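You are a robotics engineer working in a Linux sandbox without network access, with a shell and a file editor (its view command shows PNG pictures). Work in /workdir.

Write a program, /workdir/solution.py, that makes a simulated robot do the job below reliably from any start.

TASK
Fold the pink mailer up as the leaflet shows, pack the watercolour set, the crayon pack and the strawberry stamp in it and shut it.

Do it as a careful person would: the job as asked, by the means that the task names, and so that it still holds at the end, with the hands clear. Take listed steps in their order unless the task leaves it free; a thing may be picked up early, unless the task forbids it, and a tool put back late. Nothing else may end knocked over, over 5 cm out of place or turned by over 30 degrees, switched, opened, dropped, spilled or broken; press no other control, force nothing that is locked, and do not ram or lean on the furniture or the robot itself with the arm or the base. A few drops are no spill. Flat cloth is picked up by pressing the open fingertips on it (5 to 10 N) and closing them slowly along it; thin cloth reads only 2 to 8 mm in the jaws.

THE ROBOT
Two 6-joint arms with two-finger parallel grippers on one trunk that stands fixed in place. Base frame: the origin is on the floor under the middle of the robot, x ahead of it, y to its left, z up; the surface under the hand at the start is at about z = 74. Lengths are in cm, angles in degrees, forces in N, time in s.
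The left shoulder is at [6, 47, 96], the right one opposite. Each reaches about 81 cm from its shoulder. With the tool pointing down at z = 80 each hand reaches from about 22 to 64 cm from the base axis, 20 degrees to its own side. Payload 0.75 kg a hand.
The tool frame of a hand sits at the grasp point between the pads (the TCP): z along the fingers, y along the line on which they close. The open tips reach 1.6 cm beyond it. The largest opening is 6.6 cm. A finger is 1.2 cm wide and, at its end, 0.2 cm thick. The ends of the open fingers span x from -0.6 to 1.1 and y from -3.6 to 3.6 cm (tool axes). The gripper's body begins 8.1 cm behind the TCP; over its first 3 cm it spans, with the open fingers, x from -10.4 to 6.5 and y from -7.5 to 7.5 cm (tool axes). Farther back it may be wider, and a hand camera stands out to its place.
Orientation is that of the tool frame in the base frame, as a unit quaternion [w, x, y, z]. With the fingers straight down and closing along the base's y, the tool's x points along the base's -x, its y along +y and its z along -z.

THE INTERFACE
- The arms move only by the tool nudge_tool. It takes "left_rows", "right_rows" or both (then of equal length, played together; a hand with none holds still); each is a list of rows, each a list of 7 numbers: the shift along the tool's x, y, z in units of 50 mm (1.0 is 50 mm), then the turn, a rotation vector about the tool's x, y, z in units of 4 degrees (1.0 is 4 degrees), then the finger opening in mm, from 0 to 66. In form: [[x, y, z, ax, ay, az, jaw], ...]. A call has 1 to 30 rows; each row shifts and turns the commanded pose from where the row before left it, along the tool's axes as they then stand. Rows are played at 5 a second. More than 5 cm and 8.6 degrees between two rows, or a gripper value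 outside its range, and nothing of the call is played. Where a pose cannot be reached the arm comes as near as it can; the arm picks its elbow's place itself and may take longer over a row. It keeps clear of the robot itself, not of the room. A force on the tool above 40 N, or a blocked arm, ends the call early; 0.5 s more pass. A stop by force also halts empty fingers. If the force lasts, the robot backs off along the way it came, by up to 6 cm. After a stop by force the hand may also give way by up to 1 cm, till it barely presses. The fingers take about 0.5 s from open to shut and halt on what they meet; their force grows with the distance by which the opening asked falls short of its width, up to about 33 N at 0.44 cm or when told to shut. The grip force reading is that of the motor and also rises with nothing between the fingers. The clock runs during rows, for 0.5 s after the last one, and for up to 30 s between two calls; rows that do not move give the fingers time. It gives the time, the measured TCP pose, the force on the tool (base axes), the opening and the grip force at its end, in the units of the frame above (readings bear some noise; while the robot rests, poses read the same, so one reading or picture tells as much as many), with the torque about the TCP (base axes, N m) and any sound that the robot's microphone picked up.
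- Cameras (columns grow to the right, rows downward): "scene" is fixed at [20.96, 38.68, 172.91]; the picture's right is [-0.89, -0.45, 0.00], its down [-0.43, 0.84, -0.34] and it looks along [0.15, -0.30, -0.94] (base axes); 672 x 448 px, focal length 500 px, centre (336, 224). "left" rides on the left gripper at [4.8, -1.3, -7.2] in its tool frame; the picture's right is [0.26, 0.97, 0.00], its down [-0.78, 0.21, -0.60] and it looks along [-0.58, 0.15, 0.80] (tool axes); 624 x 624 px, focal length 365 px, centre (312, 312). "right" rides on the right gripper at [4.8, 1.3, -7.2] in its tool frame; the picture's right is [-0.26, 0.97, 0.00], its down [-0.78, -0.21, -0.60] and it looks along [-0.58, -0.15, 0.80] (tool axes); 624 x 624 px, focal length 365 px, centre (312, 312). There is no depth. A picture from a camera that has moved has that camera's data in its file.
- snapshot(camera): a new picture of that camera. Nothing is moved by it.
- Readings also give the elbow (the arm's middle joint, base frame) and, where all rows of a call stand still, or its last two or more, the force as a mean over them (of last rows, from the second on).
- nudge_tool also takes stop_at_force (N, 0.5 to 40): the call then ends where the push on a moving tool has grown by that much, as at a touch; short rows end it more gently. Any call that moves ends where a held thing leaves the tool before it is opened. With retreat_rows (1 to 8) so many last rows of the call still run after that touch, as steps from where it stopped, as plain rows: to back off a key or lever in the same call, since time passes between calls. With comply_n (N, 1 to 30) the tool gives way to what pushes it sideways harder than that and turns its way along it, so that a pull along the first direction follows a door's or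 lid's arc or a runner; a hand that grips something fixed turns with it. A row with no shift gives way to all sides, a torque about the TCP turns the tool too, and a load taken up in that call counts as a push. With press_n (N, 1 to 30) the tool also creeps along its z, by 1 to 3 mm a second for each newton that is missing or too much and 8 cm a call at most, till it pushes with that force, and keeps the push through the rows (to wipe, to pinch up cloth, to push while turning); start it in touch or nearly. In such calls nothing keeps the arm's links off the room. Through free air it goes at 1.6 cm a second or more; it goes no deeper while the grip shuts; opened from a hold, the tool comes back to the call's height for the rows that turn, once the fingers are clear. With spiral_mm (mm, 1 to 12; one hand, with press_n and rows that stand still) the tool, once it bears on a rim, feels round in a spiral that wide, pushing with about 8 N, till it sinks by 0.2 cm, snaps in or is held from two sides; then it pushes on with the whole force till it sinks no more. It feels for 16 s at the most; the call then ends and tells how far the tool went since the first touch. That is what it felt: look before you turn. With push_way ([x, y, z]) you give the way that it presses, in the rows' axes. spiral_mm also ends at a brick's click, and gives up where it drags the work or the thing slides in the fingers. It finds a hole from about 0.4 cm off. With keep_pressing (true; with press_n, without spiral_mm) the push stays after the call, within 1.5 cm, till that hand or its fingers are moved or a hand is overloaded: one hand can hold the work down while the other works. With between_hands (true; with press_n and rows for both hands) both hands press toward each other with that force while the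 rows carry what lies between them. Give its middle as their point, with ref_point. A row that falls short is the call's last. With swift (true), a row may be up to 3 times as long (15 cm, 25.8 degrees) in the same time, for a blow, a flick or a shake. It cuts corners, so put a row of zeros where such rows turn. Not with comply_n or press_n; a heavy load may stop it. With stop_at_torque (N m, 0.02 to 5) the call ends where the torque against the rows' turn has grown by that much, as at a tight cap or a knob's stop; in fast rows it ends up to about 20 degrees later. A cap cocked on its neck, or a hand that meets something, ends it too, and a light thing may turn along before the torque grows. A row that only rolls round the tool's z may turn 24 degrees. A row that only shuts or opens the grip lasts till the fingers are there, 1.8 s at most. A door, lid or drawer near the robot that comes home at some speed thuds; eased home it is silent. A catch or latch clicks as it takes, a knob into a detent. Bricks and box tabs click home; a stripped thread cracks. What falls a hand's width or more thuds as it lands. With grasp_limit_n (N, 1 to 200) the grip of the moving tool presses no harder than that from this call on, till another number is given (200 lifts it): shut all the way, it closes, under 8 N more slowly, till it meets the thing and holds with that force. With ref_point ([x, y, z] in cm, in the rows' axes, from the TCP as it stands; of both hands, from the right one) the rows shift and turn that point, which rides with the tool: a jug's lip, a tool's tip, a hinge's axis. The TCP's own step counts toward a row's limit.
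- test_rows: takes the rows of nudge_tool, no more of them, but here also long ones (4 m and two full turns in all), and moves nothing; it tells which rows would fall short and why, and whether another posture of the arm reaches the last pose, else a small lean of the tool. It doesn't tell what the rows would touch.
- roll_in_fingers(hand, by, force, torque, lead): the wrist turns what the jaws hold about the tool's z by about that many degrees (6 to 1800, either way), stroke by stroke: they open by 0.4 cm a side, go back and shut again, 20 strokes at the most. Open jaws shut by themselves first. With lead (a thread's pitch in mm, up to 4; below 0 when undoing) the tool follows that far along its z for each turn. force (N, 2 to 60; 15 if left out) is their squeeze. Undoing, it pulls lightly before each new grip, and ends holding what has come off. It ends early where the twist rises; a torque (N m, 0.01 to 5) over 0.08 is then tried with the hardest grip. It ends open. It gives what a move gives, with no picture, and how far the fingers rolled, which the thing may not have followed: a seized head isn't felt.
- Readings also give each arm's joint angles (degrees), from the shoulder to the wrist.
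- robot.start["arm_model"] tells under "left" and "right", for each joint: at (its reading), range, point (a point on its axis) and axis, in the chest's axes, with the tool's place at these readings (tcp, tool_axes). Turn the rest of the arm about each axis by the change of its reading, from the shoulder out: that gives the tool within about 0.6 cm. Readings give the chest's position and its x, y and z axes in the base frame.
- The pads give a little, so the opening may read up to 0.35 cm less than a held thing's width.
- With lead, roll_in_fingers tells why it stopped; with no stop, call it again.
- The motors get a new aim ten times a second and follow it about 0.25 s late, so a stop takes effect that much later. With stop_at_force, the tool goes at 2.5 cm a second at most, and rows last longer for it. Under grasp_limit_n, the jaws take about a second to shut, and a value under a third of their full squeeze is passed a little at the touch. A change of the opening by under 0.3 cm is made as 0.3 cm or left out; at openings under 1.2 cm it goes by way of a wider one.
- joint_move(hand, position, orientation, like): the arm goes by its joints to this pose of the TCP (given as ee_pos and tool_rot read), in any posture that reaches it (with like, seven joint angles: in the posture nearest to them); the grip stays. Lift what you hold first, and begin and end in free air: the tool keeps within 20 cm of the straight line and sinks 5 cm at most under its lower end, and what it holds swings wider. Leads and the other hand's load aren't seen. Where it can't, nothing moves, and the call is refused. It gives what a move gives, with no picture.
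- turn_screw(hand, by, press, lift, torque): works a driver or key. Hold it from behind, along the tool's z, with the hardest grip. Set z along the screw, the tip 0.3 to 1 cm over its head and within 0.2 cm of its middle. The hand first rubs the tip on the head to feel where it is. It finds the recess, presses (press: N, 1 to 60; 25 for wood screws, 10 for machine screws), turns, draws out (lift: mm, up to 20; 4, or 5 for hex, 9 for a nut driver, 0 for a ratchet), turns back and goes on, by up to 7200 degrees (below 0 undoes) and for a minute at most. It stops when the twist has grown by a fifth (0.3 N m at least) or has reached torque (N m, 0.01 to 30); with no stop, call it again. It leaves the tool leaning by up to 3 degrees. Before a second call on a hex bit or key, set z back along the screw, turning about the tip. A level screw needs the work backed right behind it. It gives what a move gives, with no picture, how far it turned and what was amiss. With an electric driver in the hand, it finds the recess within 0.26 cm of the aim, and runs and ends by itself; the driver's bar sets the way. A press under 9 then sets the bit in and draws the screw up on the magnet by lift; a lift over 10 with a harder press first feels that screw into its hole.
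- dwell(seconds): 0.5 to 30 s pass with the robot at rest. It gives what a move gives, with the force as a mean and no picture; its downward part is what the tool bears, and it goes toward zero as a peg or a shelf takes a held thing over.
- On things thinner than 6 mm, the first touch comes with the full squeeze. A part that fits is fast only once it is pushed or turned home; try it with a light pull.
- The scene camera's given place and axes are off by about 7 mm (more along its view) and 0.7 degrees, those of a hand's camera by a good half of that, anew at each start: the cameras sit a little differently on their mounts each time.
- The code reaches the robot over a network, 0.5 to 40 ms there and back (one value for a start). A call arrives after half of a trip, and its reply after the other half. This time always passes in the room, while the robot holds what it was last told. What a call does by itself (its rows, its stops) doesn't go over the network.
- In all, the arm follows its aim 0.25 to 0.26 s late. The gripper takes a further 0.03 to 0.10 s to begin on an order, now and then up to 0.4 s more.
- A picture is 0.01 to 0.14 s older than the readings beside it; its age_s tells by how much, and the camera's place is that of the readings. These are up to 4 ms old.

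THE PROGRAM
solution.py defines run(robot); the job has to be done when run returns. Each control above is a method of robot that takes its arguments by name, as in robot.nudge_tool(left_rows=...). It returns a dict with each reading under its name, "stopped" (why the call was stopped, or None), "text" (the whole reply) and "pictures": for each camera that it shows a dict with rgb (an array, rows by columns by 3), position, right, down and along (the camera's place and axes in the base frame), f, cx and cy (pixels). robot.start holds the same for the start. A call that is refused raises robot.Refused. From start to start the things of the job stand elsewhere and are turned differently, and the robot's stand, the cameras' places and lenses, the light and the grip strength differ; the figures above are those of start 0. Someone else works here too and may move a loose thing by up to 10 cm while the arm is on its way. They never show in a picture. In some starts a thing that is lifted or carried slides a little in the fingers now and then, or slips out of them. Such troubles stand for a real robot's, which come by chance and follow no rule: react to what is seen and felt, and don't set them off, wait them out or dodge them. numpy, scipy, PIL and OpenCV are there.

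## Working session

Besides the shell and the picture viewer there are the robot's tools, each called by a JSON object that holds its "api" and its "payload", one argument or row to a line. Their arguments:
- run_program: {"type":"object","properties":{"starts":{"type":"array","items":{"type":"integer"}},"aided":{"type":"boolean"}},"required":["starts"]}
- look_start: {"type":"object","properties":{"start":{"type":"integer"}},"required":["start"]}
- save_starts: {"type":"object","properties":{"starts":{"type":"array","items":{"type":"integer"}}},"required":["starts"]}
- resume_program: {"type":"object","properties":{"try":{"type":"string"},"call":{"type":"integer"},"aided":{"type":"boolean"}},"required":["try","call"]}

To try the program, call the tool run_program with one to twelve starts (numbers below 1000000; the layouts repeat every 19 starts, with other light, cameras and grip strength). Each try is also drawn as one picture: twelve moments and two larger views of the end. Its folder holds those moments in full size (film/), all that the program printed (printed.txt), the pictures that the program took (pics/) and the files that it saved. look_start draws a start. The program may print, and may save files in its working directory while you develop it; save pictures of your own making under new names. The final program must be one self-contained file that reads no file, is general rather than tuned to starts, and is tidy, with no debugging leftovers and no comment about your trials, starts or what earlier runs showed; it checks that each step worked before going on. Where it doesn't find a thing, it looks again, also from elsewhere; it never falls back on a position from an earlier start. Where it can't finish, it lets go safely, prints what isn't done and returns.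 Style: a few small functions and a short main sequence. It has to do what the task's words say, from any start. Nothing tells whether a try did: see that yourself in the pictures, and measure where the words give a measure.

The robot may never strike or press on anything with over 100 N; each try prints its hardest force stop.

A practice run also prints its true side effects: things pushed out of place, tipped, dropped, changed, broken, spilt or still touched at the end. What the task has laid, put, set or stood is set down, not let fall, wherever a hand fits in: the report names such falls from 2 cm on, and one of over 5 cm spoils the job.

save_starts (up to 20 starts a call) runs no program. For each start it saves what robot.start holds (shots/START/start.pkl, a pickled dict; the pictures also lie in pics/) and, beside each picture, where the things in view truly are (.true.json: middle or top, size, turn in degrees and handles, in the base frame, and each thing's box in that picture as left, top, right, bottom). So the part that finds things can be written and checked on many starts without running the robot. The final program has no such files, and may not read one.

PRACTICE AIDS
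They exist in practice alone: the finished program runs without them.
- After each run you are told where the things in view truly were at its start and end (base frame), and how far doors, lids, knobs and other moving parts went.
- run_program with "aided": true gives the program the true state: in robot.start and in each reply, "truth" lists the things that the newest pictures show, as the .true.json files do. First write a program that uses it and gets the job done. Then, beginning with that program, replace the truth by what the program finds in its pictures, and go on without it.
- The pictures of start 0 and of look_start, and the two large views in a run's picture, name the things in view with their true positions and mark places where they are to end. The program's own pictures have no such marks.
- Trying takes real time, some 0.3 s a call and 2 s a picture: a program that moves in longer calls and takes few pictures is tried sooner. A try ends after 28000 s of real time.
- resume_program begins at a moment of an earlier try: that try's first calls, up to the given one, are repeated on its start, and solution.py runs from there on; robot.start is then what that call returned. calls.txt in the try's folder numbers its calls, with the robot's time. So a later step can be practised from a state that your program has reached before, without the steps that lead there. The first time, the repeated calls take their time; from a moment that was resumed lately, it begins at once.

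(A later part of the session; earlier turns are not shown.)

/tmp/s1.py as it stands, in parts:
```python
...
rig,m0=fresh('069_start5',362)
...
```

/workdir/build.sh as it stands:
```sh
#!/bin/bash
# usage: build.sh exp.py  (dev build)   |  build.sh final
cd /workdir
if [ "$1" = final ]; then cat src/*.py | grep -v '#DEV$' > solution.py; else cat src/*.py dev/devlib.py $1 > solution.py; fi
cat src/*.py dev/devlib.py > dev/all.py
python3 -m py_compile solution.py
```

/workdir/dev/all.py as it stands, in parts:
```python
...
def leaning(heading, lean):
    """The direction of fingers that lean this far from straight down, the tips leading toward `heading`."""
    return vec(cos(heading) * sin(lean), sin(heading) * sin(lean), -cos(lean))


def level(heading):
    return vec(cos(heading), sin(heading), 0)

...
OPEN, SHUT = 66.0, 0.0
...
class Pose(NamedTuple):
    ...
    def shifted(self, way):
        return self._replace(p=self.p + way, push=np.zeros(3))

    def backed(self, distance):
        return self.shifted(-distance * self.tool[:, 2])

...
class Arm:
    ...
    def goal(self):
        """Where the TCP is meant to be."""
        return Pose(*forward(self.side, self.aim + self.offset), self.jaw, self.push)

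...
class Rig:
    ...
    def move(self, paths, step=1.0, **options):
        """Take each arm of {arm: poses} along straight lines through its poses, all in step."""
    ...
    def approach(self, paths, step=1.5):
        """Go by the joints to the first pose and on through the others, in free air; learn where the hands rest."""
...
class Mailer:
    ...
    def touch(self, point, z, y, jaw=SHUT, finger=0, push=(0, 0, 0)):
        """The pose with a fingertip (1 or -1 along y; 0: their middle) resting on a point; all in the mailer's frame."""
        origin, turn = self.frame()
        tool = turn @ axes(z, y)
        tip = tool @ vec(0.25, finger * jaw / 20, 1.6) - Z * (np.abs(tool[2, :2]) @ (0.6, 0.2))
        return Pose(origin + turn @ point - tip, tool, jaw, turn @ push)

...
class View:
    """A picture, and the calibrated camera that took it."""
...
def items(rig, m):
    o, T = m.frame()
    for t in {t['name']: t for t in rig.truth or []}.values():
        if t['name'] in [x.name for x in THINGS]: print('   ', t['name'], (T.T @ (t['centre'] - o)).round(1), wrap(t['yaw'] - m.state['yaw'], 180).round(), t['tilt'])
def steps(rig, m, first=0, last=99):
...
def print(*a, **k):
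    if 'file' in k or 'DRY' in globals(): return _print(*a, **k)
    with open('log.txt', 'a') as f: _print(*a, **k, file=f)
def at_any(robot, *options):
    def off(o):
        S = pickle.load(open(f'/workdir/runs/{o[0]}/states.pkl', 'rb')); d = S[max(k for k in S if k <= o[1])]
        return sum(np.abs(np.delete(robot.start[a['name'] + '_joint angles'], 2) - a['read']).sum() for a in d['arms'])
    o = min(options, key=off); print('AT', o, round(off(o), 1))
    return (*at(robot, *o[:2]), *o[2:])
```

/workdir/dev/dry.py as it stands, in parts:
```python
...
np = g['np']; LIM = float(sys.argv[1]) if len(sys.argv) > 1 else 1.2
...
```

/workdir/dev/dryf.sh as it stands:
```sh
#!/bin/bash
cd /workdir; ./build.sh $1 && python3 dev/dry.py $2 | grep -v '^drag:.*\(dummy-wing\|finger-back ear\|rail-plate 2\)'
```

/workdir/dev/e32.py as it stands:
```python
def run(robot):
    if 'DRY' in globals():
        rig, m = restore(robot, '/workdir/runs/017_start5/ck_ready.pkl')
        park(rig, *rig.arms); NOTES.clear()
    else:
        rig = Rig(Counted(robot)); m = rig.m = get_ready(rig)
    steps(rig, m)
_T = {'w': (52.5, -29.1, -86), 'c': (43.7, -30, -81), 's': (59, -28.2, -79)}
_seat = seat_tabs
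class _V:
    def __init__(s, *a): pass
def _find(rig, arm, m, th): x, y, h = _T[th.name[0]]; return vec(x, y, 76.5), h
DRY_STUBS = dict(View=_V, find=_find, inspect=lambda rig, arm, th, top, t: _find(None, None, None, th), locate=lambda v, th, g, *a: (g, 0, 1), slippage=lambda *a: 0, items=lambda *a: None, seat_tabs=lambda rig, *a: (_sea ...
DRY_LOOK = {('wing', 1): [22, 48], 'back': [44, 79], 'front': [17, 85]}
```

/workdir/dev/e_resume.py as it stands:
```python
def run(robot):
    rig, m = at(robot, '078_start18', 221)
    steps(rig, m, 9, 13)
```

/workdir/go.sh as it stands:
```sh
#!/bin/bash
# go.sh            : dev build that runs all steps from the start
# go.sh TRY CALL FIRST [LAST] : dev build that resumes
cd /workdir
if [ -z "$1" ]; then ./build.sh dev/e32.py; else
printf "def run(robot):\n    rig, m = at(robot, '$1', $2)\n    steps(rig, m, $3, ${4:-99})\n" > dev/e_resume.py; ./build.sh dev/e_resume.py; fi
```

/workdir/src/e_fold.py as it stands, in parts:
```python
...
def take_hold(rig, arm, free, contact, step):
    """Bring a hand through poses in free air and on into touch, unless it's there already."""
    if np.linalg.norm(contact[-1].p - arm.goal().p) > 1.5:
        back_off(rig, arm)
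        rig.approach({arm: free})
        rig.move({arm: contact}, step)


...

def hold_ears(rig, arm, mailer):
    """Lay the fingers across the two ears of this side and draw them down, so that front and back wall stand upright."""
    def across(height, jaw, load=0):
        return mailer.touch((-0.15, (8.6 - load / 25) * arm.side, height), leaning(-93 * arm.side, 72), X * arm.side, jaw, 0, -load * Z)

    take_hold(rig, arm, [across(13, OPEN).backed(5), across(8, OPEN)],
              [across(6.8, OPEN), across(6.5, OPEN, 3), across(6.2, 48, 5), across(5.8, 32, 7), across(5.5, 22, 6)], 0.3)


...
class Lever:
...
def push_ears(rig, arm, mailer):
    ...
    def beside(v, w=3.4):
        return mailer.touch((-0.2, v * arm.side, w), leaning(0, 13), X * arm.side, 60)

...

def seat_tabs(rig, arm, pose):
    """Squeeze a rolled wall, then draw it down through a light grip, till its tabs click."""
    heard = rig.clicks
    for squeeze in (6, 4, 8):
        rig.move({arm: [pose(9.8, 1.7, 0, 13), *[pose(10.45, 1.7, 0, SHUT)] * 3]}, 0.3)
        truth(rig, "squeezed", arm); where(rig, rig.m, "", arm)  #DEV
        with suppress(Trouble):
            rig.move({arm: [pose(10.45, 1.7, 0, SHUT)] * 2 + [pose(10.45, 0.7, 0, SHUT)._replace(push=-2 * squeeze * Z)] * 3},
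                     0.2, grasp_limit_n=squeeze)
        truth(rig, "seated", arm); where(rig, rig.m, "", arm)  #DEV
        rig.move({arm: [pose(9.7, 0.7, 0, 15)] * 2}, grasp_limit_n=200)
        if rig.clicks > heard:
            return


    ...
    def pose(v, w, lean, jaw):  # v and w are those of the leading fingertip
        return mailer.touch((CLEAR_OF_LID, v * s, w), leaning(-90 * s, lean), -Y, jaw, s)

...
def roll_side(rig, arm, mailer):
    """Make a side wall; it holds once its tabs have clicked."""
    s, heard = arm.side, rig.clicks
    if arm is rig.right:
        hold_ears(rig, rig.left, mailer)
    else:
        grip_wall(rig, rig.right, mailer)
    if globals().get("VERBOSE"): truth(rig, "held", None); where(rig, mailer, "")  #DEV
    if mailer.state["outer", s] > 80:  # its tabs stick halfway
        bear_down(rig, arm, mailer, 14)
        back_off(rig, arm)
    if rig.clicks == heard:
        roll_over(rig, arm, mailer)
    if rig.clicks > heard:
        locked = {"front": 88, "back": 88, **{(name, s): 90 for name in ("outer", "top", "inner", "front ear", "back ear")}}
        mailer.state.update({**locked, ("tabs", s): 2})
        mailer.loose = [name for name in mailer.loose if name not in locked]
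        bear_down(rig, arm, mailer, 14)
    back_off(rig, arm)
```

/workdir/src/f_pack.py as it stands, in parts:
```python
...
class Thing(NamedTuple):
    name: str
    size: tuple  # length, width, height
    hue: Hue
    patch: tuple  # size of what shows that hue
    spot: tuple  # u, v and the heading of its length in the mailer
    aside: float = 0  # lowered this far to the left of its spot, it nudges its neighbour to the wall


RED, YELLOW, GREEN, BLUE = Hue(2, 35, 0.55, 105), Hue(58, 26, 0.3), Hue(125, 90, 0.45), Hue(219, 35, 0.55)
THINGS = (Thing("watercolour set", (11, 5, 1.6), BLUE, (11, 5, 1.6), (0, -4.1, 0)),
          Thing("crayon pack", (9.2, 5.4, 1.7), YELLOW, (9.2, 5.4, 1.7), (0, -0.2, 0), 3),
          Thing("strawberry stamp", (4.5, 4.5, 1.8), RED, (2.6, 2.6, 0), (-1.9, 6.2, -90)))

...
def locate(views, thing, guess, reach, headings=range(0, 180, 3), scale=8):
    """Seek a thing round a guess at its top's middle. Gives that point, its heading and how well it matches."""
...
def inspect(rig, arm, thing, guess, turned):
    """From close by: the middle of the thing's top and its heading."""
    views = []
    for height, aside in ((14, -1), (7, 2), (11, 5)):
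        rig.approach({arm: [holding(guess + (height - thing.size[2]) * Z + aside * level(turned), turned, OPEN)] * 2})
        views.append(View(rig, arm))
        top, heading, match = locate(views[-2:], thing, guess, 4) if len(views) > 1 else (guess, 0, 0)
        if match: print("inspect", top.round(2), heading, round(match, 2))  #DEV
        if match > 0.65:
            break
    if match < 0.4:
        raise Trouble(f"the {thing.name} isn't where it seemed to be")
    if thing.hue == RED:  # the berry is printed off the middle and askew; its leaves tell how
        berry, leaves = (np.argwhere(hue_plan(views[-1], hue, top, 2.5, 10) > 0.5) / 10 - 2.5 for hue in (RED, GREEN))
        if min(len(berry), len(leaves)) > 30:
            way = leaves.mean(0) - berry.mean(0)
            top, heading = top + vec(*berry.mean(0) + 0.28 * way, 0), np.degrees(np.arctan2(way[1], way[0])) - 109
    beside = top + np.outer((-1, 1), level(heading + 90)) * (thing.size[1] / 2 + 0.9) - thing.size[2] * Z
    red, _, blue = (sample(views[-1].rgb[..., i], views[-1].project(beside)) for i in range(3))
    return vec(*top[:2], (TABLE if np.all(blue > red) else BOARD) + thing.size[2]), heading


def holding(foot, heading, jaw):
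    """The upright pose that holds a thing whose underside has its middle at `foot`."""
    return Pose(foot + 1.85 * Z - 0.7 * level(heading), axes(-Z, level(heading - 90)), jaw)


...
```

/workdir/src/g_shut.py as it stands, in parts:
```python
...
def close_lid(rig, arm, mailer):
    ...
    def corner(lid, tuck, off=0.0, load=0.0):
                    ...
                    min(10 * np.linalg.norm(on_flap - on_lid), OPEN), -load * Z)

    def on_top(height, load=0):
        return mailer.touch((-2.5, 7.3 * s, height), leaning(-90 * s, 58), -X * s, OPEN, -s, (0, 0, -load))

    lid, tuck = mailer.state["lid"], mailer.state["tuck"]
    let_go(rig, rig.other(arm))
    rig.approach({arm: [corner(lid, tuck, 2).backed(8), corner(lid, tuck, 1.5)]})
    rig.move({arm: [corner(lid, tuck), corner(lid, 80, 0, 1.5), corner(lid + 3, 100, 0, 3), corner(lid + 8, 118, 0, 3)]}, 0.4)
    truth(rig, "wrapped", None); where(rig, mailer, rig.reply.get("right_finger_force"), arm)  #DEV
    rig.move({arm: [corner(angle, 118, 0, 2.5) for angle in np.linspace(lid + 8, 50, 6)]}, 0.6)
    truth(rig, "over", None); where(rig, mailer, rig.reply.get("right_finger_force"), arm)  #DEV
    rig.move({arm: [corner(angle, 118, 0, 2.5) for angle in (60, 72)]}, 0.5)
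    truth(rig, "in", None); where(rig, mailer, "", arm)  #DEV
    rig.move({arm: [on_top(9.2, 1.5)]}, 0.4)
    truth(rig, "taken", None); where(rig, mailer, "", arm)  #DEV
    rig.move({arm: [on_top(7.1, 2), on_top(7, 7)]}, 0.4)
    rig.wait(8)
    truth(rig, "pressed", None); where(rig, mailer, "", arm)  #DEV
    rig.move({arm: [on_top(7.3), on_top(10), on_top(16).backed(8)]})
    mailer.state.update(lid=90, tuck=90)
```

```bash
cd /workdir && python3 - <<'EOF'
import re
def sub(path, old, new):
    s=open(path).read(); assert s.count(old)==1, (path, old, s.count(old)); open(path,'w').write(s.replace(old,new))
F='src/e_fold.py'
sub(F,'''def hold_ears(rig, arm, mailer):
    """Lay the fingers across the two ears of this side and draw them down, so that front and back wall stand upright."""
    def across(height, jaw, load=0):
        return mailer.touch((-0.15, (8.6 - load / 25) * arm.side, height), leaning(-93 * arm.side, 72), X * arm.side, jaw, 0, -load * Z)

    take_hold(rig, arm, [across(13, OPEN).backed(5), across(8, OPEN)],
              [across(6.8, OPEN), across(6.5, OPEN, 3), across(6.2, 48, 5), across(5.8, 32, 7), across(5.5, 22, 6)], 0.3)
''','''def on_ears(mailer, height, jaw, load=0, shift=0):
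    """The pose with the left hand's fingers lying across the two left ears."""
    return mailer.touch((shift - 0.15, 8.6 - load / 25, height), leaning(-93, 72), X, jaw, 0, -load * Z)


def hold_ears(rig, mailer):
    """Draw the left ears down, so that front and back wall stand upright."""
    path = (6.8, OPEN), (6.5, OPEN, 3), (6.2, 48, 5), (5.8, 32, 7), (5.5, 22, 6)
    take_hold(rig, rig.left, [on_ears(mailer, 13, OPEN).backed(5), on_ears(mailer, 8, OPEN)],
              [on_ears(mailer, *point) for point in path], 0.3)
''')
sub(F,'hold_ears(rig, rig.left, mailer)','hold_ears(rig, mailer)')
sub(F,'''        return mailer.touch((-0.2, v * arm.side, w), leaning(0, 13), X * arm.side, 60)''','''        return mailer.touch((0, v * arm.side, w), leaning(0, 13), X * arm.side, 34)''')
sub(F,'''def seat_tabs(rig, arm, pose):
    """Squeeze a rolled wall, then draw it down through a light grip, till its tabs click."""
    heard = rig.clicks
    for squeeze in (6, 4, 8):''','''def seat_tabs(rig, arm, mailer, pose):
    """Squeeze a rolled wall, then draw it down through a light grip, till its tabs click."""
    heard = rig.clicks
    for squeeze, shift in ((6, -0.45), (6, 0.45), (5, 0), (8, 0)):''')
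sub(F,'''        rig.move({arm: [pose(9.7, 0.7, 0, 15)] * 2}, grasp_limit_n=200)''','''        if rig.clicks == heard and arm is rig.right:  # front or back wall leans and is in the way: hold them otherwise
            lifted = [rig.left.goal().shifted(Z), on_ears(mailer, 6.5, 22, 0, shift)]
            rig.move({rig.left: [*lifted, on_ears(mailer, 5.5, 22, 7, shift)]}, 0.3)
        rig.move({arm: [pose(9.7, 0.7, 0, 15)] * 2}, grasp_limit_n=200)''')
sub(F,'seat_tabs(rig, arm, pose)','seat_tabs(rig, arm, mailer, pose)')
P='src/f_pack.py'
sub(P,'''(0, -0.2, 0), 3),''','''(0, 1, 0), 1.8),''')
sub(P,'''(-1.9, 6.2, -90)))''','''(-1.7, 5.8, -90), 1))''')
sub(P,'''it nudges its neighbour to the wall''','''it nudges its neighbour along''')
sub(P,'''THINGS = (Thing''','''# The things lie close together in the middle, for the lid's wings need the room along the side walls.
THINGS = (Thing''')
sub(P,'''    views = []
    for height, aside in ((14, -1), (7, 2), (11, 5)):
        rig.approach({arm: [holding(guess + (height - thing.size[2]) * Z + aside * level(turned), turned, OPEN)] * 2})
        views.append(View(rig, arm))
        top, heading, match = locate(views[-2:], thing, guess, 4) if len(views) > 1 else (guess, 0, 0)
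        if match: print("inspect", top.round(2), heading, round(match, 2))  #DEV
        if match > 0.65:
            break
''','''    matches = {}
    for height, aside in ((14, -1), (11, 5), (7, 2)):
        rig.approach({arm: [holding(guess + (height - thing.size[2]) * Z + aside * level(turned), turned, OPEN)] * 2})
        view = View(rig, arm)
        matches[view] = locate([view], thing, guess, 4, range(0, 180, 10), 4)[2]
    views = [view for view, match in matches.items() if match >= 0.75 * max(matches.values())]  # without glare
    top, heading, match = locate(views, thing, guess, 4)
    print("inspect", top.round(2), heading, round(match, 2), np.round(list(matches.values()), 2))  #DEV
''')
G='src/g_shut.py'
sub(G,'''    rig.move({arm: [corner(lid, tuck), corner(lid, 80, 0, 1.5), corner(lid + 3, 100, 0, 3), corner(lid + 8, 118, 0, 3)]}, 0.4)''','''    rig.move({arm: [corner(lid, tuck), corner(lid, 80, 0, 1.5), corner(lid + 3, 100, 0, 3), corner(lid + 8, 113, 0, 3)]}, 0.4)''')
sub(G,'''[corner(angle, 118, 0, 2.5) for angle in np.linspace(lid + 8, 50, 6)]''','''[corner(angle, 113, 0, 2.5) for angle in np.linspace(lid + 8, 50, 6)]''')
sub(G,'''    rig.move({arm: [corner(angle, 118, 0, 2.5) for angle in (60, 72)]}, 0.5)''','''    rig.move({arm: [corner(angle, 115, 0, 2.5)._replace(jaw=27) for angle in (50, 50, 50, 60, 72)]}, 0.5, grasp_limit_n=6)''')
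sub(G,'''    rig.move({arm: [on_top(9.2, 1.5)]}, 0.4)''','''    rig.move({arm: [on_top(9.2, 1.5)]}, 0.4, grasp_limit_n=200)''')
EOF
sed -i 's/seat_tabs=lambda rig, \*a/seat_tabs=lambda rig, *a/' dev/e32.py; dev/dryf.sh dev/e32.py 1.0 | tail -40; grep -h -A0 '(down)' runs/090_start2*/log.txt | awk 'NR%3==0' | cut -c1-100
```

```text
5 turn_ears:964/turn_ear:956 l rail-wing L 0.1; finger-front ear L 0.0
5 turn_ears:964/turn_ear:953 l cam-wing L 0.5
6 hold_bottom:762/hold:758 l rail-front 1.0
6 turn_ears:964/turn_ear:954 r finger-front ear R 0.1; rail-wing R 0.0; cam-other hand 1.4; cam-wing R 0.5
6 turn_ears:964/turn_ear:956 r cam-other hand 1.4; rail-wing R 0.1; finger-front ear R 0.0
6 turn_ears:964/turn_ear:953 r cam-wing R 0.4
7 slide:825/back_off:661 l rail-front 1.0
7 hold_bottom:762/hold:758 l rail-front 1.0
7 kink_flap:987/pry:873 l rail-front 1.0
9 hold_ears:773/back_off:661 l rail-front 1.0
9 roll_side:1066/roll_over:1042 r dummy-plate 1.9
9 roll_side:1066/roll_over:1043 r dummy-plate 2.0; finger-inner R 0.2
9 roll_side:1066/roll_over:1045 r finger-inner R 0.2
9 roll_side:1066/roll_over:1047 r finger-front ear R 0.1
9 <lambda>:1588/seat_tabs:1014 r finger-front ear R 0.0; finger-inner R 0.0
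9 <lambda>:1588/seat_tabs:1017 r finger-front ear R 0.3; finger-inner R 0.0; cam-inner R 0.9
9 <lambda>:1588/seat_tabs:1023 r cam-inner R 0.9; finger-inner R 0.0; finger-front ear R 0.1
9 roll_side:1066/roll_over:1051 r finger-front ear R 0.3; finger-inner R 0.1
11 lift_flap:1000/push_ears:973 l dummy-other hand 1.7; finger-front ear L 0.0
12 roll_side:1066/roll_over:1043 l finger-inner L 0.2
12 roll_side:1066/roll_over:1045 l finger-inner L 0.2
12 roll_side:1066/roll_over:1047 l finger-front ear L 0.1
12 <lambda>:1588/seat_tabs:1014 l finger-front ear L 0.0; finger-inner L 0.0
12 <lambda>:1588/seat_tabs:1017 l finger-front ear L 0.2; finger-inner L 0.0; cam-inner L 0.9
12 <lambda>:1588/seat_tabs:1023 l cam-inner L 0.9; finger-inner L 0.0; finger-front ear L 0.1
12 roll_side:1066/roll_over:1051 l finger-front ear L 0.2; finger-inner L 0.1
13 pack:1273/carry:806 r rail-lid 0.1; rail-wing R 0.1; cam-wing R 0.0; wrist-wing R 0.0; finger-wing R 0.1; cam-lid 0.0; wrist-lid 0.3; wrist-tuck 0.8
13 pack:1278/put:1251 r cam-lid 0.7; cam-tuck 0.6
13 pack:1278/put:1254 r cam-lid 0.7; cam-tuck 0.6
14 pack:1278/put:1251 r cam-lid 0.7; cam-tuck 0.6; dummy-plate 1.9
14 pack:1278/put:1254 r cam-lid 0.7; cam-tuck 0.6
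15 pack:1278/put:1251 r rail-lid 0.7; rail-tuck 0.6; rail-wing L 0.7; rail-plate 1.7
15 pack:1278/put:1254 r rail-plate 2.1; rail-lid 0.7; rail-tuck 0.6
15 pack:1280/packed:1261 SWEEP r rail-lid 2.3; rail-tuck 2.2
16 fold_wing:1317 l cam-wing L 0.1; rail-wing L 0.2; dummy-wing L 0.4
16 fold_wing:1319 l rail-wing L 0.2; cam-wing L 0.1; dummy-wing L 0.4
18 fold_wing:1317 r cam-wing R 0.1; rail-wing R 0.2; dummy-wing R 0.3
18 fold_wing:1319 r rail-wing R 0.3; cam-wing R 0.1; dummy-wing R 0.3
19 close_lid:1342 r finger-lid 0.1; finger-wing R 0.1
19 close_lid:1344 r finger-lid 0.1; finger-wing R 0.1
  (down) r miss [0.2 0.4 0.6] 1deg F [ 1.  6. 15.] w 5.31
--
  (down) r miss [-0.   0.4  0.3] 1deg F [-0.  3.  8.] w 5.31
--
  (down) r miss [0.  0.3 0.7] 1deg F [3. 9. 8.] w 5.3
--
  (down) r miss [0.  0.3 0.4] 0deg F [-1.  1. 11.] w 5.31
--
  (down) r miss [-0.1  0.4  0.3] 1deg F [-1.  1.  8.] w 5.3
--
  (down) r miss [0.1 0.3 0.2] 1deg F [0. 6. 7.] w 5.31
```

```bash
cd /workdir && sed -i 's/(-1.7, 5.8, -90), 1/(-1.9, 5.8, -90), 1/' src/f_pack.py && for d in runs/090_start*; do grep '(down)' $d/log.txt | sed -n 3p | cut -c1-80; done; ./go.sh; python3 dev/fuzz.py 30 1 | tail -5
cat > dev/e43.py <<'EOF'
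VERBOSE=True
def run(robot):
    rig, m = at_any(robot, ('090_start27', 214), ('086_start14', 254))[:2]
    steps(rig, m, 9, 10)
EOF
./build.sh dev/e43.py; grep '== 9' runs/086_start14/log.txt
```

```text
  (down) r miss [-0.1 -0.1 -0.1] 0deg F [1. 3. 7.] w 4.39
  (down) r miss [ 0.1 -0.2  0.1] 1deg F [2. 5. 9.] w 4.43
  (down) r miss [-0.1 -0.1  0.1] 1deg F [-1. -2.  9.] w 4.38
  (down) r miss [-0.  -0.1  0.2] 1deg F [ -7. -14.   8.] w 4.39
  (down) r miss [-0.1 -0.5  0. ] 1deg F [ -6. -14.   6.] w 4.4
  (down) r miss [-0.2 -0.3  0.4] 1deg F [-3. -8. 12.] w 4.37
  (down) r miss [ 0.1 -0.2  0.2] 0deg F [ 2.  4. 11.] w 4.4
  (down) r miss [-0.1 -0.1  0.2] 1deg F [4. 8. 9.] w 4.41
  (down) r miss [ 0.2 -0.1  0.2] 0deg F [-0. -2.  7.] w 4.4
tight ('3 push_front_wall:932/pry:873', 'left', 5) 2.3
tight ('15 pack:1278/put:1251', 'right', 2) 2.4
== 9 roll_side from call 222
```

{"api": "resume_program", "payload": {
  "try": "090_start27",
  "call": 214,
  "aided": true
}}

```text
start 27: the program ran to its end; ended at 751 s after 57 calls; force stops 0; side effects: none; picture: runs/092_start27/film.png
truly, at the start (base frame, cm): pink mailer middle [27.8, 5.0, 74.2], turned -67.0 degrees; watercolour set middle [36.2, -31.0, 75.7], turned 138.0 degrees; pink mailer inside top [28.2, 5.1, 74.3], turned -67.0 degrees; crayon pack middle [41.8, -24.2, 75.8], turned 143.0 degrees; strawberry stamp middle [30.6, -37.8, 75.8], turned 145.0 degrees; pink mailer right back ear middle [42.2, -3.6, 74.1], turned to 0.0 degrees (shut 90.0, open 0.0); pink mailer right outer wall middle [33.4, -8.2, 74.2], turned to 0.0 degrees (shut 90.0, open 0.0); pink mailer back wall middle [37.1, 8.9, 74.1], turned to 0.0 degrees (shut 90.0, open 0.0); prize board middle [36.2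, -31.0, 74.5], turned 140.0 degrees; pink mailer right wall top middle [34.8, -11.6, 74.2], turned to -0.0 degrees (shut 90.0, open 0.0); pink mailer right inner wall middle [36.2, -15.0, 74.1], turned to -0.0 degrees (shut 90.0, open 0.0); pink mailer right lid wing middle [51.1, 1.4, 74.1], turned to 0.0 degrees (shut 90.0, open 0.0); pink mailer lid middle [46.2, 12.7, 74.1], turned to -0.0 degrees (shut 90.0, open 0.0); pink mailer right front ear middle [23.9, -11.3, 74.2], turned to -0.0 degrees (shut 90.0, open 0.0); pink mailer front wall middle [18.6, 1.1, 74.2], turned to -0.0 degrees (shut 90.0, open 0.0); pink mailer left back ear middle [31.8, 21.3, 74.1], turned to 0.0 degrees (shut 90.0, open 0.0)
truly, at the end (base frame, cm): pink mailer middle [36.1, 11.6, 74.1], turned -98.0 degrees; watercolour set middle [33.7, -30.8, 75.7], turned 148.0 degrees; pink mailer inside top [36.5, 11.5, 74.3], turned -98.0 degrees; crayon pack middle [38.0, -23.2, 75.7], turned 154.0 degrees; pink mailer left lid wing middle [44.3, 22.8, 87.5], turned to -0.1 degrees (shut 90.0, open 0.0); pink mailer left inner wall middle [39.1, 33.0, 74.2], turned to -0.0 degrees (shut 90.0, open 0.0); prize board middle [33.7, -30.8, 74.4], turned 150.0 degrees; pink mailer left wall top middle [38.6, 29.4, 74.2], turned to 0.4 degrees (shut 90.0, open 0.0); pink mailer tuck flap middle [42.0, 10.7, 96.9], turned to 0.1 degrees (shut 90.0, open 0.0); pink mailer left back ear middle [41.4, 21.9, 77.5], turned to 81.1 degrees (shut 90.0, open 0.0); pink mailer left front ear middle [34.0, 22.7, 77.4], turned to 85.3 degrees (shut 90.0, open 0.0); pink mailer left outer wall middle [38.0, 25.7, 74.2], turned to 0.4 degrees (shut 90.0, open 0.0); pink mailer lid middle [42.6, 10.6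, 87.4], turned to 5.3 degrees (shut 90.0, open 0.0); pink mailer back wall middle [42.8, 10.6, 77.6], turned to 87.9 degrees (shut 90.0, open 0.0); pink mailer front wall middle [29.5, 12.5, 77.5], turned to 91.1 degrees (shut 90.0, open 0.0); pink mailer right lid wing middle [40.8, -1.5, 87.5], turned to 0.2 degrees (shut 90.0, open 0.0)
truly, parts that move: pink mailer right back ear turns from 90 (shut) to 0 (open) degrees: 0 at the start, -4.5 to 140.4 on the way, 89.6 at the end; pink mailer right outer wall turns from 90 (shut) to 0 (open) degrees: 0 at the start, -1.4 to 90.4 on the way, 89.5 at the end; pink mailer back wall turns from 90 (shut) to 0 (open) degrees: 0 at the start, -0.1 to 88.5 on the way, 87.9 at the end; pink mailer right wall top turns from 90 (shut) to 0 (open) degrees: -0 at the start, -0.9 to 99.2 on the way, 89.4 at the end; pink mailer right inner wall turns from 90 (shut) to 0 (open) degrees: -0 at the start, -0.1 to 110.9 on the way, 90 at the end; pink mailer right lid wing turns from 90 (shut) to 0 (open) degrees: 0 at the start, 0 to 0.3 on the way, 0.2 at the end; pink mailer lid turns from 90 (shut) to 0 (open) degrees: -0 at the start, -0 to 18.3 on the way, 5.3 at the end; pink mailer right front ear turns from 90 (shut) to 0 (open) degrees: -0 at the start, -54 to 142.8 on the way, 90 at the end
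```

```bash
cd /workdir && ls && wc -l src/*.py && cat go.sh build.sh sum.sh
```

```text
__pycache__
build.sh
dev
go.sh
last.sh
pics
runs
shots
solution.py
src
start0
sum.sh
   73 src/a_head.py
  234 src/b_arm.py
  327 src/c_vision.py
  103 src/d_setup.py
  335 src/e_fold.py
  213 src/f_pack.py
   69 src/g_shut.py
   65 src/h_main.py
 1419 total
#!/bin/bash
# go.sh            : dev build that runs all steps from the start
# go.sh TRY CALL FIRST [LAST] : dev build that resumes
cd /workdir
if [ -z "$1" ]; then ./build.sh dev/e32.py; else
printf "def run(robot):\n    rig, m = at(robot, '$1', $2)\n    steps(rig, m, $3, ${4:-99})\n" > dev/e_resume.py; ./build.sh dev/e_resume.py; fi
#!/bin/bash
# usage: build.sh exp.py  (dev build)   |  build.sh final
cd /workdir
if [ "$1" = final ]; then cat src/*.py | grep -v '#DEV$' > solution.py; else cat src/*.py dev/devlib.py $1 > solution.py; fi
cat src/*.py dev/devlib.py > dev/all.py
python3 -m py_compile solution.py
#!/bin/bash
# sum.sh TRY : one block per start with what went wrong
cd /workdir
for d in runs/$1_start*; do echo "## ${d#runs/} $(grep -c '^END' $d/log.txt) stages: $(awk '/^== /{if(n>e)printf "%s:%d ",s,n; s=$2; n=0; e=1} /^\[look\]/{n++} /\(slid\)/{n--} END{if(n>e)printf "%s:%d ",s,n}' $d/log.txt) $(grep '^\[look\]' $d/log.txt | tail -1 | cut -c8-120)"
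grep -E '^(Starting|FAILED|MOVED|   at|Not done)|thud' $d/log.txt | cut -c1-170; grep -E 'Error|Traceback' $d/printed.txt; done
```

```bash
cd /workdir && cat src/a_head.py src/b_arm.py src/d_setup.py
```

```text
"""Fold the pink mailer, pack the three things from the board in it and shut it.

Lengths are in cm and angles in degrees. The mailer's frame has its origin on the table under the middle of the
bottom panel, u (first axis) toward the lid, v to the left and w up.
"""
import re
from contextlib import contextmanager, suppress
from typing import NamedTuple

import cv2
import numpy as np
from scipy.ndimage import map_coordinates
from scipy.optimize import least_squares
from scipy.spatial.transform import Rotation

X, Y, Z = np.eye(3)
SIDE = {"left": 1, "right": -1}
TABLE = 74.0


class Trouble(Exception):
    """A step did not work."""


def vec(*values):
    return np.array(values, float)


def unit(v):
    return np.asarray(v, float) / np.linalg.norm(v)


def sin(angle):
    return np.sin(np.radians(angle))


def cos(angle):
    return np.cos(np.radians(angle))


def wrap(angle, period=360.0):
    return (angle + period / 2) % period - period / 2


def rot(axis, angle):
    """Rotation matrix about a unit axis."""
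    x, y, z = axis
    k = np.array([[0, -z, y], [z, 0, -x], [-y, x, 0]])
    return np.eye(3) + sin(angle) * k + (1 - cos(angle)) * k @ k


def from_rotvec(v):
    return Rotation.from_rotvec(v, degrees=True).as_matrix()


def to_rotvec(matrix):
    return Rotation.from_matrix(matrix).as_rotvec(degrees=True)


def axes(z, y):
    """Tool axes with the fingers along z, closing as nearly along y as possible."""
    z = unit(z)
    y = unit(y - z * np.dot(y, z))
    return np.column_stack([np.cross(y, z), y, z])


def leaning(heading, lean):
    """The direction of fingers that lean this far from straight down, the tips leading toward `heading`."""
    return vec(cos(heading) * sin(lean), sin(heading) * sin(lean), -cos(lean))


def level(heading):
    return vec(cos(heading), sin(heading), 0)

# ---------------------------------------------------------------- arms

UPPER_ARM, ELBOW_BEND, FOREARM, WRIST_TO_TCP = 30.59, 11.23, 30.0, 19.98
WRIST_AXES = np.array([[0, 0, 1], [0, 1, 0], [-1, 0, 0.0]])
JOINT_LOW, JOINT_HIGH = vec(-60, -60, 20, -170, 8, -171), vec(120, 68, 160, 170, 122, 171)
STIFFNESS = vec(135, 135, 165, 40, 70, 40)  # of the joints, N m per radian
OPEN, SHUT = 66.0, 0.0
HAND_OUTLINE = np.array([(x, y * s, -8.1) for x, y in ((6.5, 3), (2.3, 7.5), (-2.3, 7.5), (-10.4, 2.6)) for s in (1, -1)])
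PARKED = vec(-3, 0, 101, 24, 83, -102)  # joint readings with the hand out of the way, its camera toward the mailer
CHEST = 17.8  # x of the robot's front


def forward(side, q):
    """TCP position and tool axes at these six joint angles."""
    turn = rot(Z, -side * q[0])
    p = vec(6, 47 * side, 96) + turn @ rot(Y, q[1] + ELBOW_BEND) @ Z * UPPER_ARM
    turn = turn @ rot(Y, q[1] + q[2] - 90)
    p = p + turn[:, 0] * FOREARM
    turn = turn @ rot(X, -side * q[3]) @ rot(Y, q[4]) @ rot(X, -side * q[5])
    return p + turn[:, 0] * WRIST_TO_TCP, turn @ WRIST_AXES


def inverse(side, p, tool):
    """Joint angles for a TCP pose, or None where it is out of reach."""
    w = p - tool[:, 2] * WRIST_TO_TCP - vec(6, 47 * side, 96)
    d = np.linalg.norm(w)
    if not 10 < d < UPPER_ARM + FOREARM - 0.01:
        return None
    heading = np.degrees(np.arctan2(w[1], w[0]))
    shoulder = np.degrees(np.arctan2(np.hypot(w[0], w[1]), w[2])
                          - np.arccos((d * d + UPPER_ARM ** 2 - FOREARM ** 2) / (2 * d * UPPER_ARM)))
    elbow = 180 - np.degrees(np.arccos((UPPER_ARM ** 2 + FOREARM ** 2 - d * d) / (2 * UPPER_ARM * FOREARM)))
    m = (rot(Z, heading) @ rot(Y, shoulder + elbow - 90)).T @ tool @ WRIST_AXES.T
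    roll, pitch, spin = np.degrees([np.arctan2(m[1, 0], -m[2, 0]), np.arccos(np.clip(m[0, 0], -1, 1)),
                                    np.arctan2(m[0, 1], m[0, 2])])
    return vec(-side * heading, shoulder - ELBOW_BEND, elbow + ELBOW_BEND, -side * roll, pitch, -side * spin)


def lag(side, q, way):
    """How far each joint stays behind its command, by weight and by friction, having last moved that way."""
    p, tool = forward(side, q)
    reach = np.linalg.norm((p - 14 * tool[:, 2])[:2] - (6, 47 * side))
    return vec(0.18, 0.0245 * reach, 0.55, 0.15, 0.25, 0.2) * way - vec(0, 0.031 * reach, 0.3, 0, 0, 0)


def wind_up(side, q, push):
    """How far each joint's command has to lead for the fingertips to push with this force."""
    poses = [forward(side, q + step) for step in np.vstack([np.zeros(6), np.eye(6)])]
    tips = np.array([p + 1.6 * tool[:, 2] for p, tool in poses])
    return np.degrees(np.degrees((tips[1:] - tips[0]) / 100) @ push / STIFFNESS)


class Pose(NamedTuple):
    """A TCP position, tool axes, an opening in mm, and the force that the hand is to exert there."""
    p: np.ndarray
    tool: np.ndarray
    jaw: float
    push: np.ndarray = np.zeros(3)

    def shifted(self, way):
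        return self._replace(p=self.p + way, push=np.zeros(3))

    def backed(self, distance):
        return self.shifted(-distance * self.tool[:, 2])

    def toward(self, other, share):
        p, jaw, push = (self[i] + (other[i] - self[i]) * share for i in (0, 2, 3))
        return Pose(p, self.tool @ from_rotvec(to_rotvec(self.tool.T @ other.tool) * share), jaw, push)

    def rows_to(self, other, step):
        return 1 + int(max(np.linalg.norm(other.p - self.p) / step, abs(other.jaw - self.jaw) / 16,
                           np.linalg.norm(to_rotvec(self.tool.T @ other.tool)) / 4,
                           np.linalg.norm((other.push - self.push) * (1, 1, 0.3))))


class Arm:
    """One arm: its calibration, where it is meant to be and what it was last told."""

    def __init__(self, name, reading):
        self.name, self.side = name, SIDE[name]
        self.offset = np.zeros(6)  # true joint angles minus read ones
        self.mount = np.zeros(6)  # shift and turn of the camera on its mount
        self.sag = np.zeros(3)  # commanded place minus the one reached, apart from friction
        self.vigour = 1.0  # share of a planned push that is made; less after an overload
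        self.jaw = OPEN
        self.update(reading)
        self.restart()

    def restart(self):
        """Carry on from where the arm stands."""
        self.aim = self.drive = self.read.copy()
        self.push = np.zeros(3)
        self.trail = np.zeros(6)  # -1 to 1: the way each joint last moved
        self.told = forward(self.side, self.read + lag(self.side, self.read, 0))

    def update(self, reading):
        self.read = np.delete(reading[self.name + "_joint angles"], 2)
        self.width = reading[self.name + "_grip_width"]
        self.force = np.array(reading[self.name + "_force"])

    def pose(self):
        """Where the TCP truly is."""
        return forward(self.side, self.read + self.offset)

    def goal(self):
        """Where the TCP is meant to be."""
        return Pose(*forward(self.side, self.aim + self.offset), self.jaw, self.push)

    def parked(self):
        return np.allclose(self.aim, PARKED, atol=3)

    def learn(self):
        self.sag = np.clip(self.sag + self.goal()[0] - self.pose()[0], -1, 1)

    def joints(self, p, tool):
        """The joint readings at which the TCP truly has this pose, or None."""
        q = inverse(self.side, p, tool)
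        if q is None:
            return None
        q = q - self.offset
        return q if np.all((q > JOINT_LOW) & (q < JOINT_HIGH)) else None

    def at_ease(self, pose):
        """Whether the hand takes this pose well within its reach and clear of the robot's front."""
        q, wrist = self.joints(pose.p, pose.tool), pose.backed(WRIST_TO_TCP).p - (6, 47 * self.side, 96)
        return (q is not None and abs(q[5]) < 160 and np.linalg.norm(wrist) < 56.5
                and (pose.p + HAND_OUTLINE @ pose.tool.T)[:, 0].min() > CHEST + 1)

    def row(self, q, jaw, push):
        """The row that takes the arm on to the joint readings q, with its friction made up for."""
        p, tool = forward(self.side, q)
        drive = inverse(self.side, p + self.sag, tool)
        drive = q if drive is None or np.abs(drive - q).max() > 20 else drive
        drive = drive + wind_up(self.side, q, push * self.vigour) if push.any() else drive
        self.trail = np.clip(self.trail + (drive - self.drive) / 0.25, -1, 1)
        self.aim, self.drive, self.jaw, self.push = q, drive, jaw, push
        p, tool = forward(self.side, drive + lag(self.side, drive, self.trail))
        p0, tool0 = self.told
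        shift, swing = p - p0, to_rotvec(tool0.T @ tool)
        share = 1 / max(1, np.linalg.norm(shift) / 4.9, np.linalg.norm(swing) / 8.4)
        self.told = p0 + shift * share, tool0 @ from_rotvec(swing * share)
        return [float(x) for x in (*tool0.T @ shift * share / 5, *swing * share / 4, jaw)]

    def reach(self, p, tool):
        q = self.joints(p, tool)
        if q is None:
            raise Trouble(f"the {self.name} hand can't reach {np.round(p, 1)}")
        return q

    def sweep(self, q, jaw):
        """Joint readings and openings, row by row, on the way to q by the joints."""
        poses = [forward(self.side, self.aim + (q - self.aim) * t) for t in np.linspace(0, 1, 13)]
        n = 12 * max(max(np.linalg.norm(b[0] - a[0]) / 2.8, np.linalg.norm(to_rotvec(a[1].T @ b[1])) / 6.0)
                     for a, b in zip(poses, poses[1:]))
        return [(self.aim + (q - self.aim) * t, jaw, np.zeros(3)) for t in np.linspace(0, 1, int(n) + 2)[1:]]


class Rig:
    """The robot with both arms and the scene camera's calibration."""

    def __init__(self, robot):
        self.robot = robot
        self.left, self.right = self.arms = [Arm(name, robot.start) for name in SIDE]
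        self.scene_mount = np.zeros(6)
        self.clicks = 0  # heard so far
        self.align()

    def other(self, arm):
        return self.right if arm is self.left else self.left

    def play(self, tracks, **options):
        """Play {arm: track} together. Card that gives way in the jaws ends a call too; then the rest is played anew."""
        n, done = max(len(track) for track in tracks.values()), 0
        tracks = {arm: track + track[-1:] * (n - len(track)) for arm, track in tracks.items()}
        while done < n:
            rows = {f"{arm.name}_rows": [arm.row(*step) for step in track[done:done + 30]] for arm, track in tracks.items()}
            self.update(self.robot.nudge_tool(**rows, **options))
            stop = self.reply["stopped"] or ("out of reach" in self.reply["text"] and "a hand fell short")
            if not stop:
                done += 30
                continue
            print("STOP", stop[:90], self.left.force, self.right.force)  #DEV
            tracks = {arm: tracks.get(arm) or [(arm.aim, arm.jaw, arm.push)] * n for arm in self.arms}
            self.align()
            if "held thing" not in stop:
                for arm in self.arms:
                    arm.vigour *= 0.8 if f"({arm.name} hand)" in stop else 1
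                raise Trouble(stop)
            done += max(int(re.search(r"row (\d+)", stop)[1]) - 1, 1)

    def update(self, reply):
        self.reply = reply
        self.clicks += reply["text"].count("click")
        for arm in self.arms:
            arm.update(reply)

    def move(self, paths, step=1.0, **options):
        """Take each arm of {arm: poses} along straight lines through its poses, all in step."""
        tracks, last = {arm: [] for arm in paths}, {arm: arm.goal() for arm in paths}
        for stage in zip(*paths.values()):
            n = max(last[arm].rows_to(pose, step) for arm, pose in zip(paths, stage))
            for arm, pose in zip(paths, stage):
                between = [last[arm].toward(pose, share) for share in np.arange(1, n + 1) / n]
                tracks[arm] += [(arm.reach(p, tool), jaw, push) for p, tool, jaw, push in between]
                last[arm] = pose
        for arm, track in tracks.items():
            if np.abs(np.diff([arm.aim] + [row[0] for row in track], axis=0)).max() > 40:
                raise Trouble(f"the {arm.name} wrist would have to flip")
        self.play(tracks, **options)

    def approach(self, paths, step=1.5):
        """Go by the joints to the first pose and on through the others, in free air; learn where the hands rest."""
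        for arm in paths:
            arm.sag = np.zeros(3)
        self.play({arm: arm.sweep(arm.reach(*poses[0][:2]), poses[0].jaw) for arm, poses in paths.items()})
        self.move({arm: poses[1:] for arm, poses in paths.items()}, step)
        for arm in paths:
            arm.learn()

    def wait(self, seconds):
        self.update(self.robot.dwell(seconds=seconds))

    def align(self):
        """Name the hands' present poses outright, so that later rows add to a command that is known."""
        for arm in self.arms:
            arm.restart()
        for arm in self.arms:
            p, tool = arm.told
            with suppress(self.robot.Refused):
                self.update(self.robot.joint_move(
                    hand=arm.name, position=p.tolist(), like=np.insert(arm.read, 2, 0).tolist(),
                    orientation=np.roll(Rotation.from_matrix(tool).as_quat(), 1).tolist()))
                print("  aligned", arm.name, (forward(arm.side, arm.read)[0] - forward(arm.side, arm.aim)[0]).round(1), self.reply["time_s"], self.reply["stopped"])  #DEV


# ---------------------------------------------------------------- getting ready and looking

PLACE = ("x", "y", "yaw")


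def park(rig, *arms):
    rig.play({arm: arm.sweep(PARKED, OPEN) for arm in arms})


def way_out(arm, pose):
    """Poses that lead the hand back from this one and out to its own side, in front of the lid."""
    back = pose.backed(12 if pose.tool[2, 2] > -0.95 else 7).shifted(Z)
    return [back, back.shifted(vec(-3, 9 * arm.side, 3))]


def back_off(rig, *arms):
    """Take the hands off whatever they hold or press on."""
    paths = {}
    for arm in arms:
        if not arm.parked():
            loose = arm.goal().shifted(0)._replace(jaw=arm.jaw or min(10 * arm.width + 28, OPEN))
            paths[arm] = [loose, loose, loose.shifted(1.5 * Z), *way_out(arm, loose)]
    for count in (5, 4, 3):
        with suppress(Trouble):
            return paths and rig.move({arm: path[:count] for arm, path in paths.items()}, 1.5)


def let_go(rig, *arms):
    busy = [arm for arm in arms if not arm.parked()]
    if busy:
        back_off(rig, *busy)
        park(rig, *busy)


@contextmanager
def attempt(rig):
    """Where the steps within run into trouble, say so and take both hands away."""
    try:
        yield
    except Trouble as trouble:
        print("Starting over:", trouble)
        failed(rig, trouble)  #DEV
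        let_go(rig, *rig.arms)


def viewpoint(arm, target, heading, lean, facing, distance):
    """Joint readings at which the hand's camera, turned toward `facing`, looks at the target; or None."""
    tool = axes(leaning(heading, lean), rot(Z, facing) @ Y)
    mirror = vec(1, arm.side, 1)
    p = target - tool @ (CAMERA_AXES[:, 2] * mirror * distance + CAMERA_PLACE * mirror)
    return arm.joints(p, tool) if p[2] > TABLE + 8 and min(p[0], p[0] - 14 * tool[0, 2]) > 30 else None


def survey(rig, arm, mailer, count=7):
    """Pictures of the flat blank from postures that differ as much as possible."""
    origin, turn = mailer.frame()
    target = origin + turn @ vec(6, 0, 0)
    options = [viewpoint(arm, target, heading, lean, facing, distance)
               for heading in range(0, 360, 45) for lean in (10, 25, 40) for facing in range(0, 360, 30)
               for distance in (24, 30, 36)]
    options = np.array([q for q in options if q is not None and abs(q[3]) < 60 and 30 < q[4] and abs(q[5]) < 150
                        and (forward(arm.side, q)[1] @ CAMERA_AXES[:, 2])[2] < -0.75 and forward(arm.side, q)[0][0] < 50])
    weight = vec(2, 1, 1, 1.5, 1, 0.5)
    chosen = [options[np.argmin(np.abs((options - options.mean(0)) * weight).sum(1))]]
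    while len(chosen) < count:
        chosen.append(options[np.argmax(np.min([np.linalg.norm((options - q) * weight, axis=1) for q in chosen], 0))])
    views = []
    for q in sorted(chosen, key=lambda q: -q[5]) + [PARKED]:
        rig.play({arm: arm.sweep(q, OPEN)})
        views.append(View(rig, arm))
    return views


def get_ready(rig):
    """Find the blank and calibrate arms and cameras on it."""
    for _ in range(3):
        park(rig, *rig.arms)
        scene = View(rig)
        mailer = find_blank(scene) or find_blank(View(rig, rig.left)) or find_blank(View(rig, rig.right))
        if mailer:
            fit_mailer([scene], mailer, {"x": 2, "y": 2, "yaw": 3}, (8, 4))
            views = [scene] + survey(rig, rig.left, mailer) + survey(rig, rig.right, mailer)
            moved = np.sum(scene.votes() * View(rig).votes() < 0) > 0.1 * scene.silhouette(mailer).sum()
            print("changed", np.sum(scene.votes() * View(rig).votes() < 0) / scene.silhouette(mailer).sum())  #DEV
            if not moved and calibrate(rig, mailer, views):
                return mailer
    raise Trouble("the flat mailer can't be made out")


def look(rig, mailer, *creases):
    """Update the mailer's place and folds from the scene camera and those of parked hands; `creases` may be anywhere."""
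    views = [View(rig)] + [View(rig, arm) for arm in rig.arms if arm.parked()]
    record(rig, mailer, views, creases)  #DEV
    seek(views[0], mailer)
    spread = {name: 6 for name in mailer.loose if mailer.state[name] or name in creases}
    scan(views, mailer, {name: np.arange(-12, 112, 6) for name in spread if name in creases})
    spread.update(x=0.6, y=0.6, yaw=1.5)
    for steps in (np.arange(-3, 4), np.arange(-2, 3) / 2):
        scan(views, mailer, {name: mailer.state[name] + steps * step for name, step in spread.items()})
    errors = fit_mailer(views, mailer, spread, (8, 5, 4))
    report(rig, mailer, views, errors, [k for k in spread if k in PANELS])  #DEV
```

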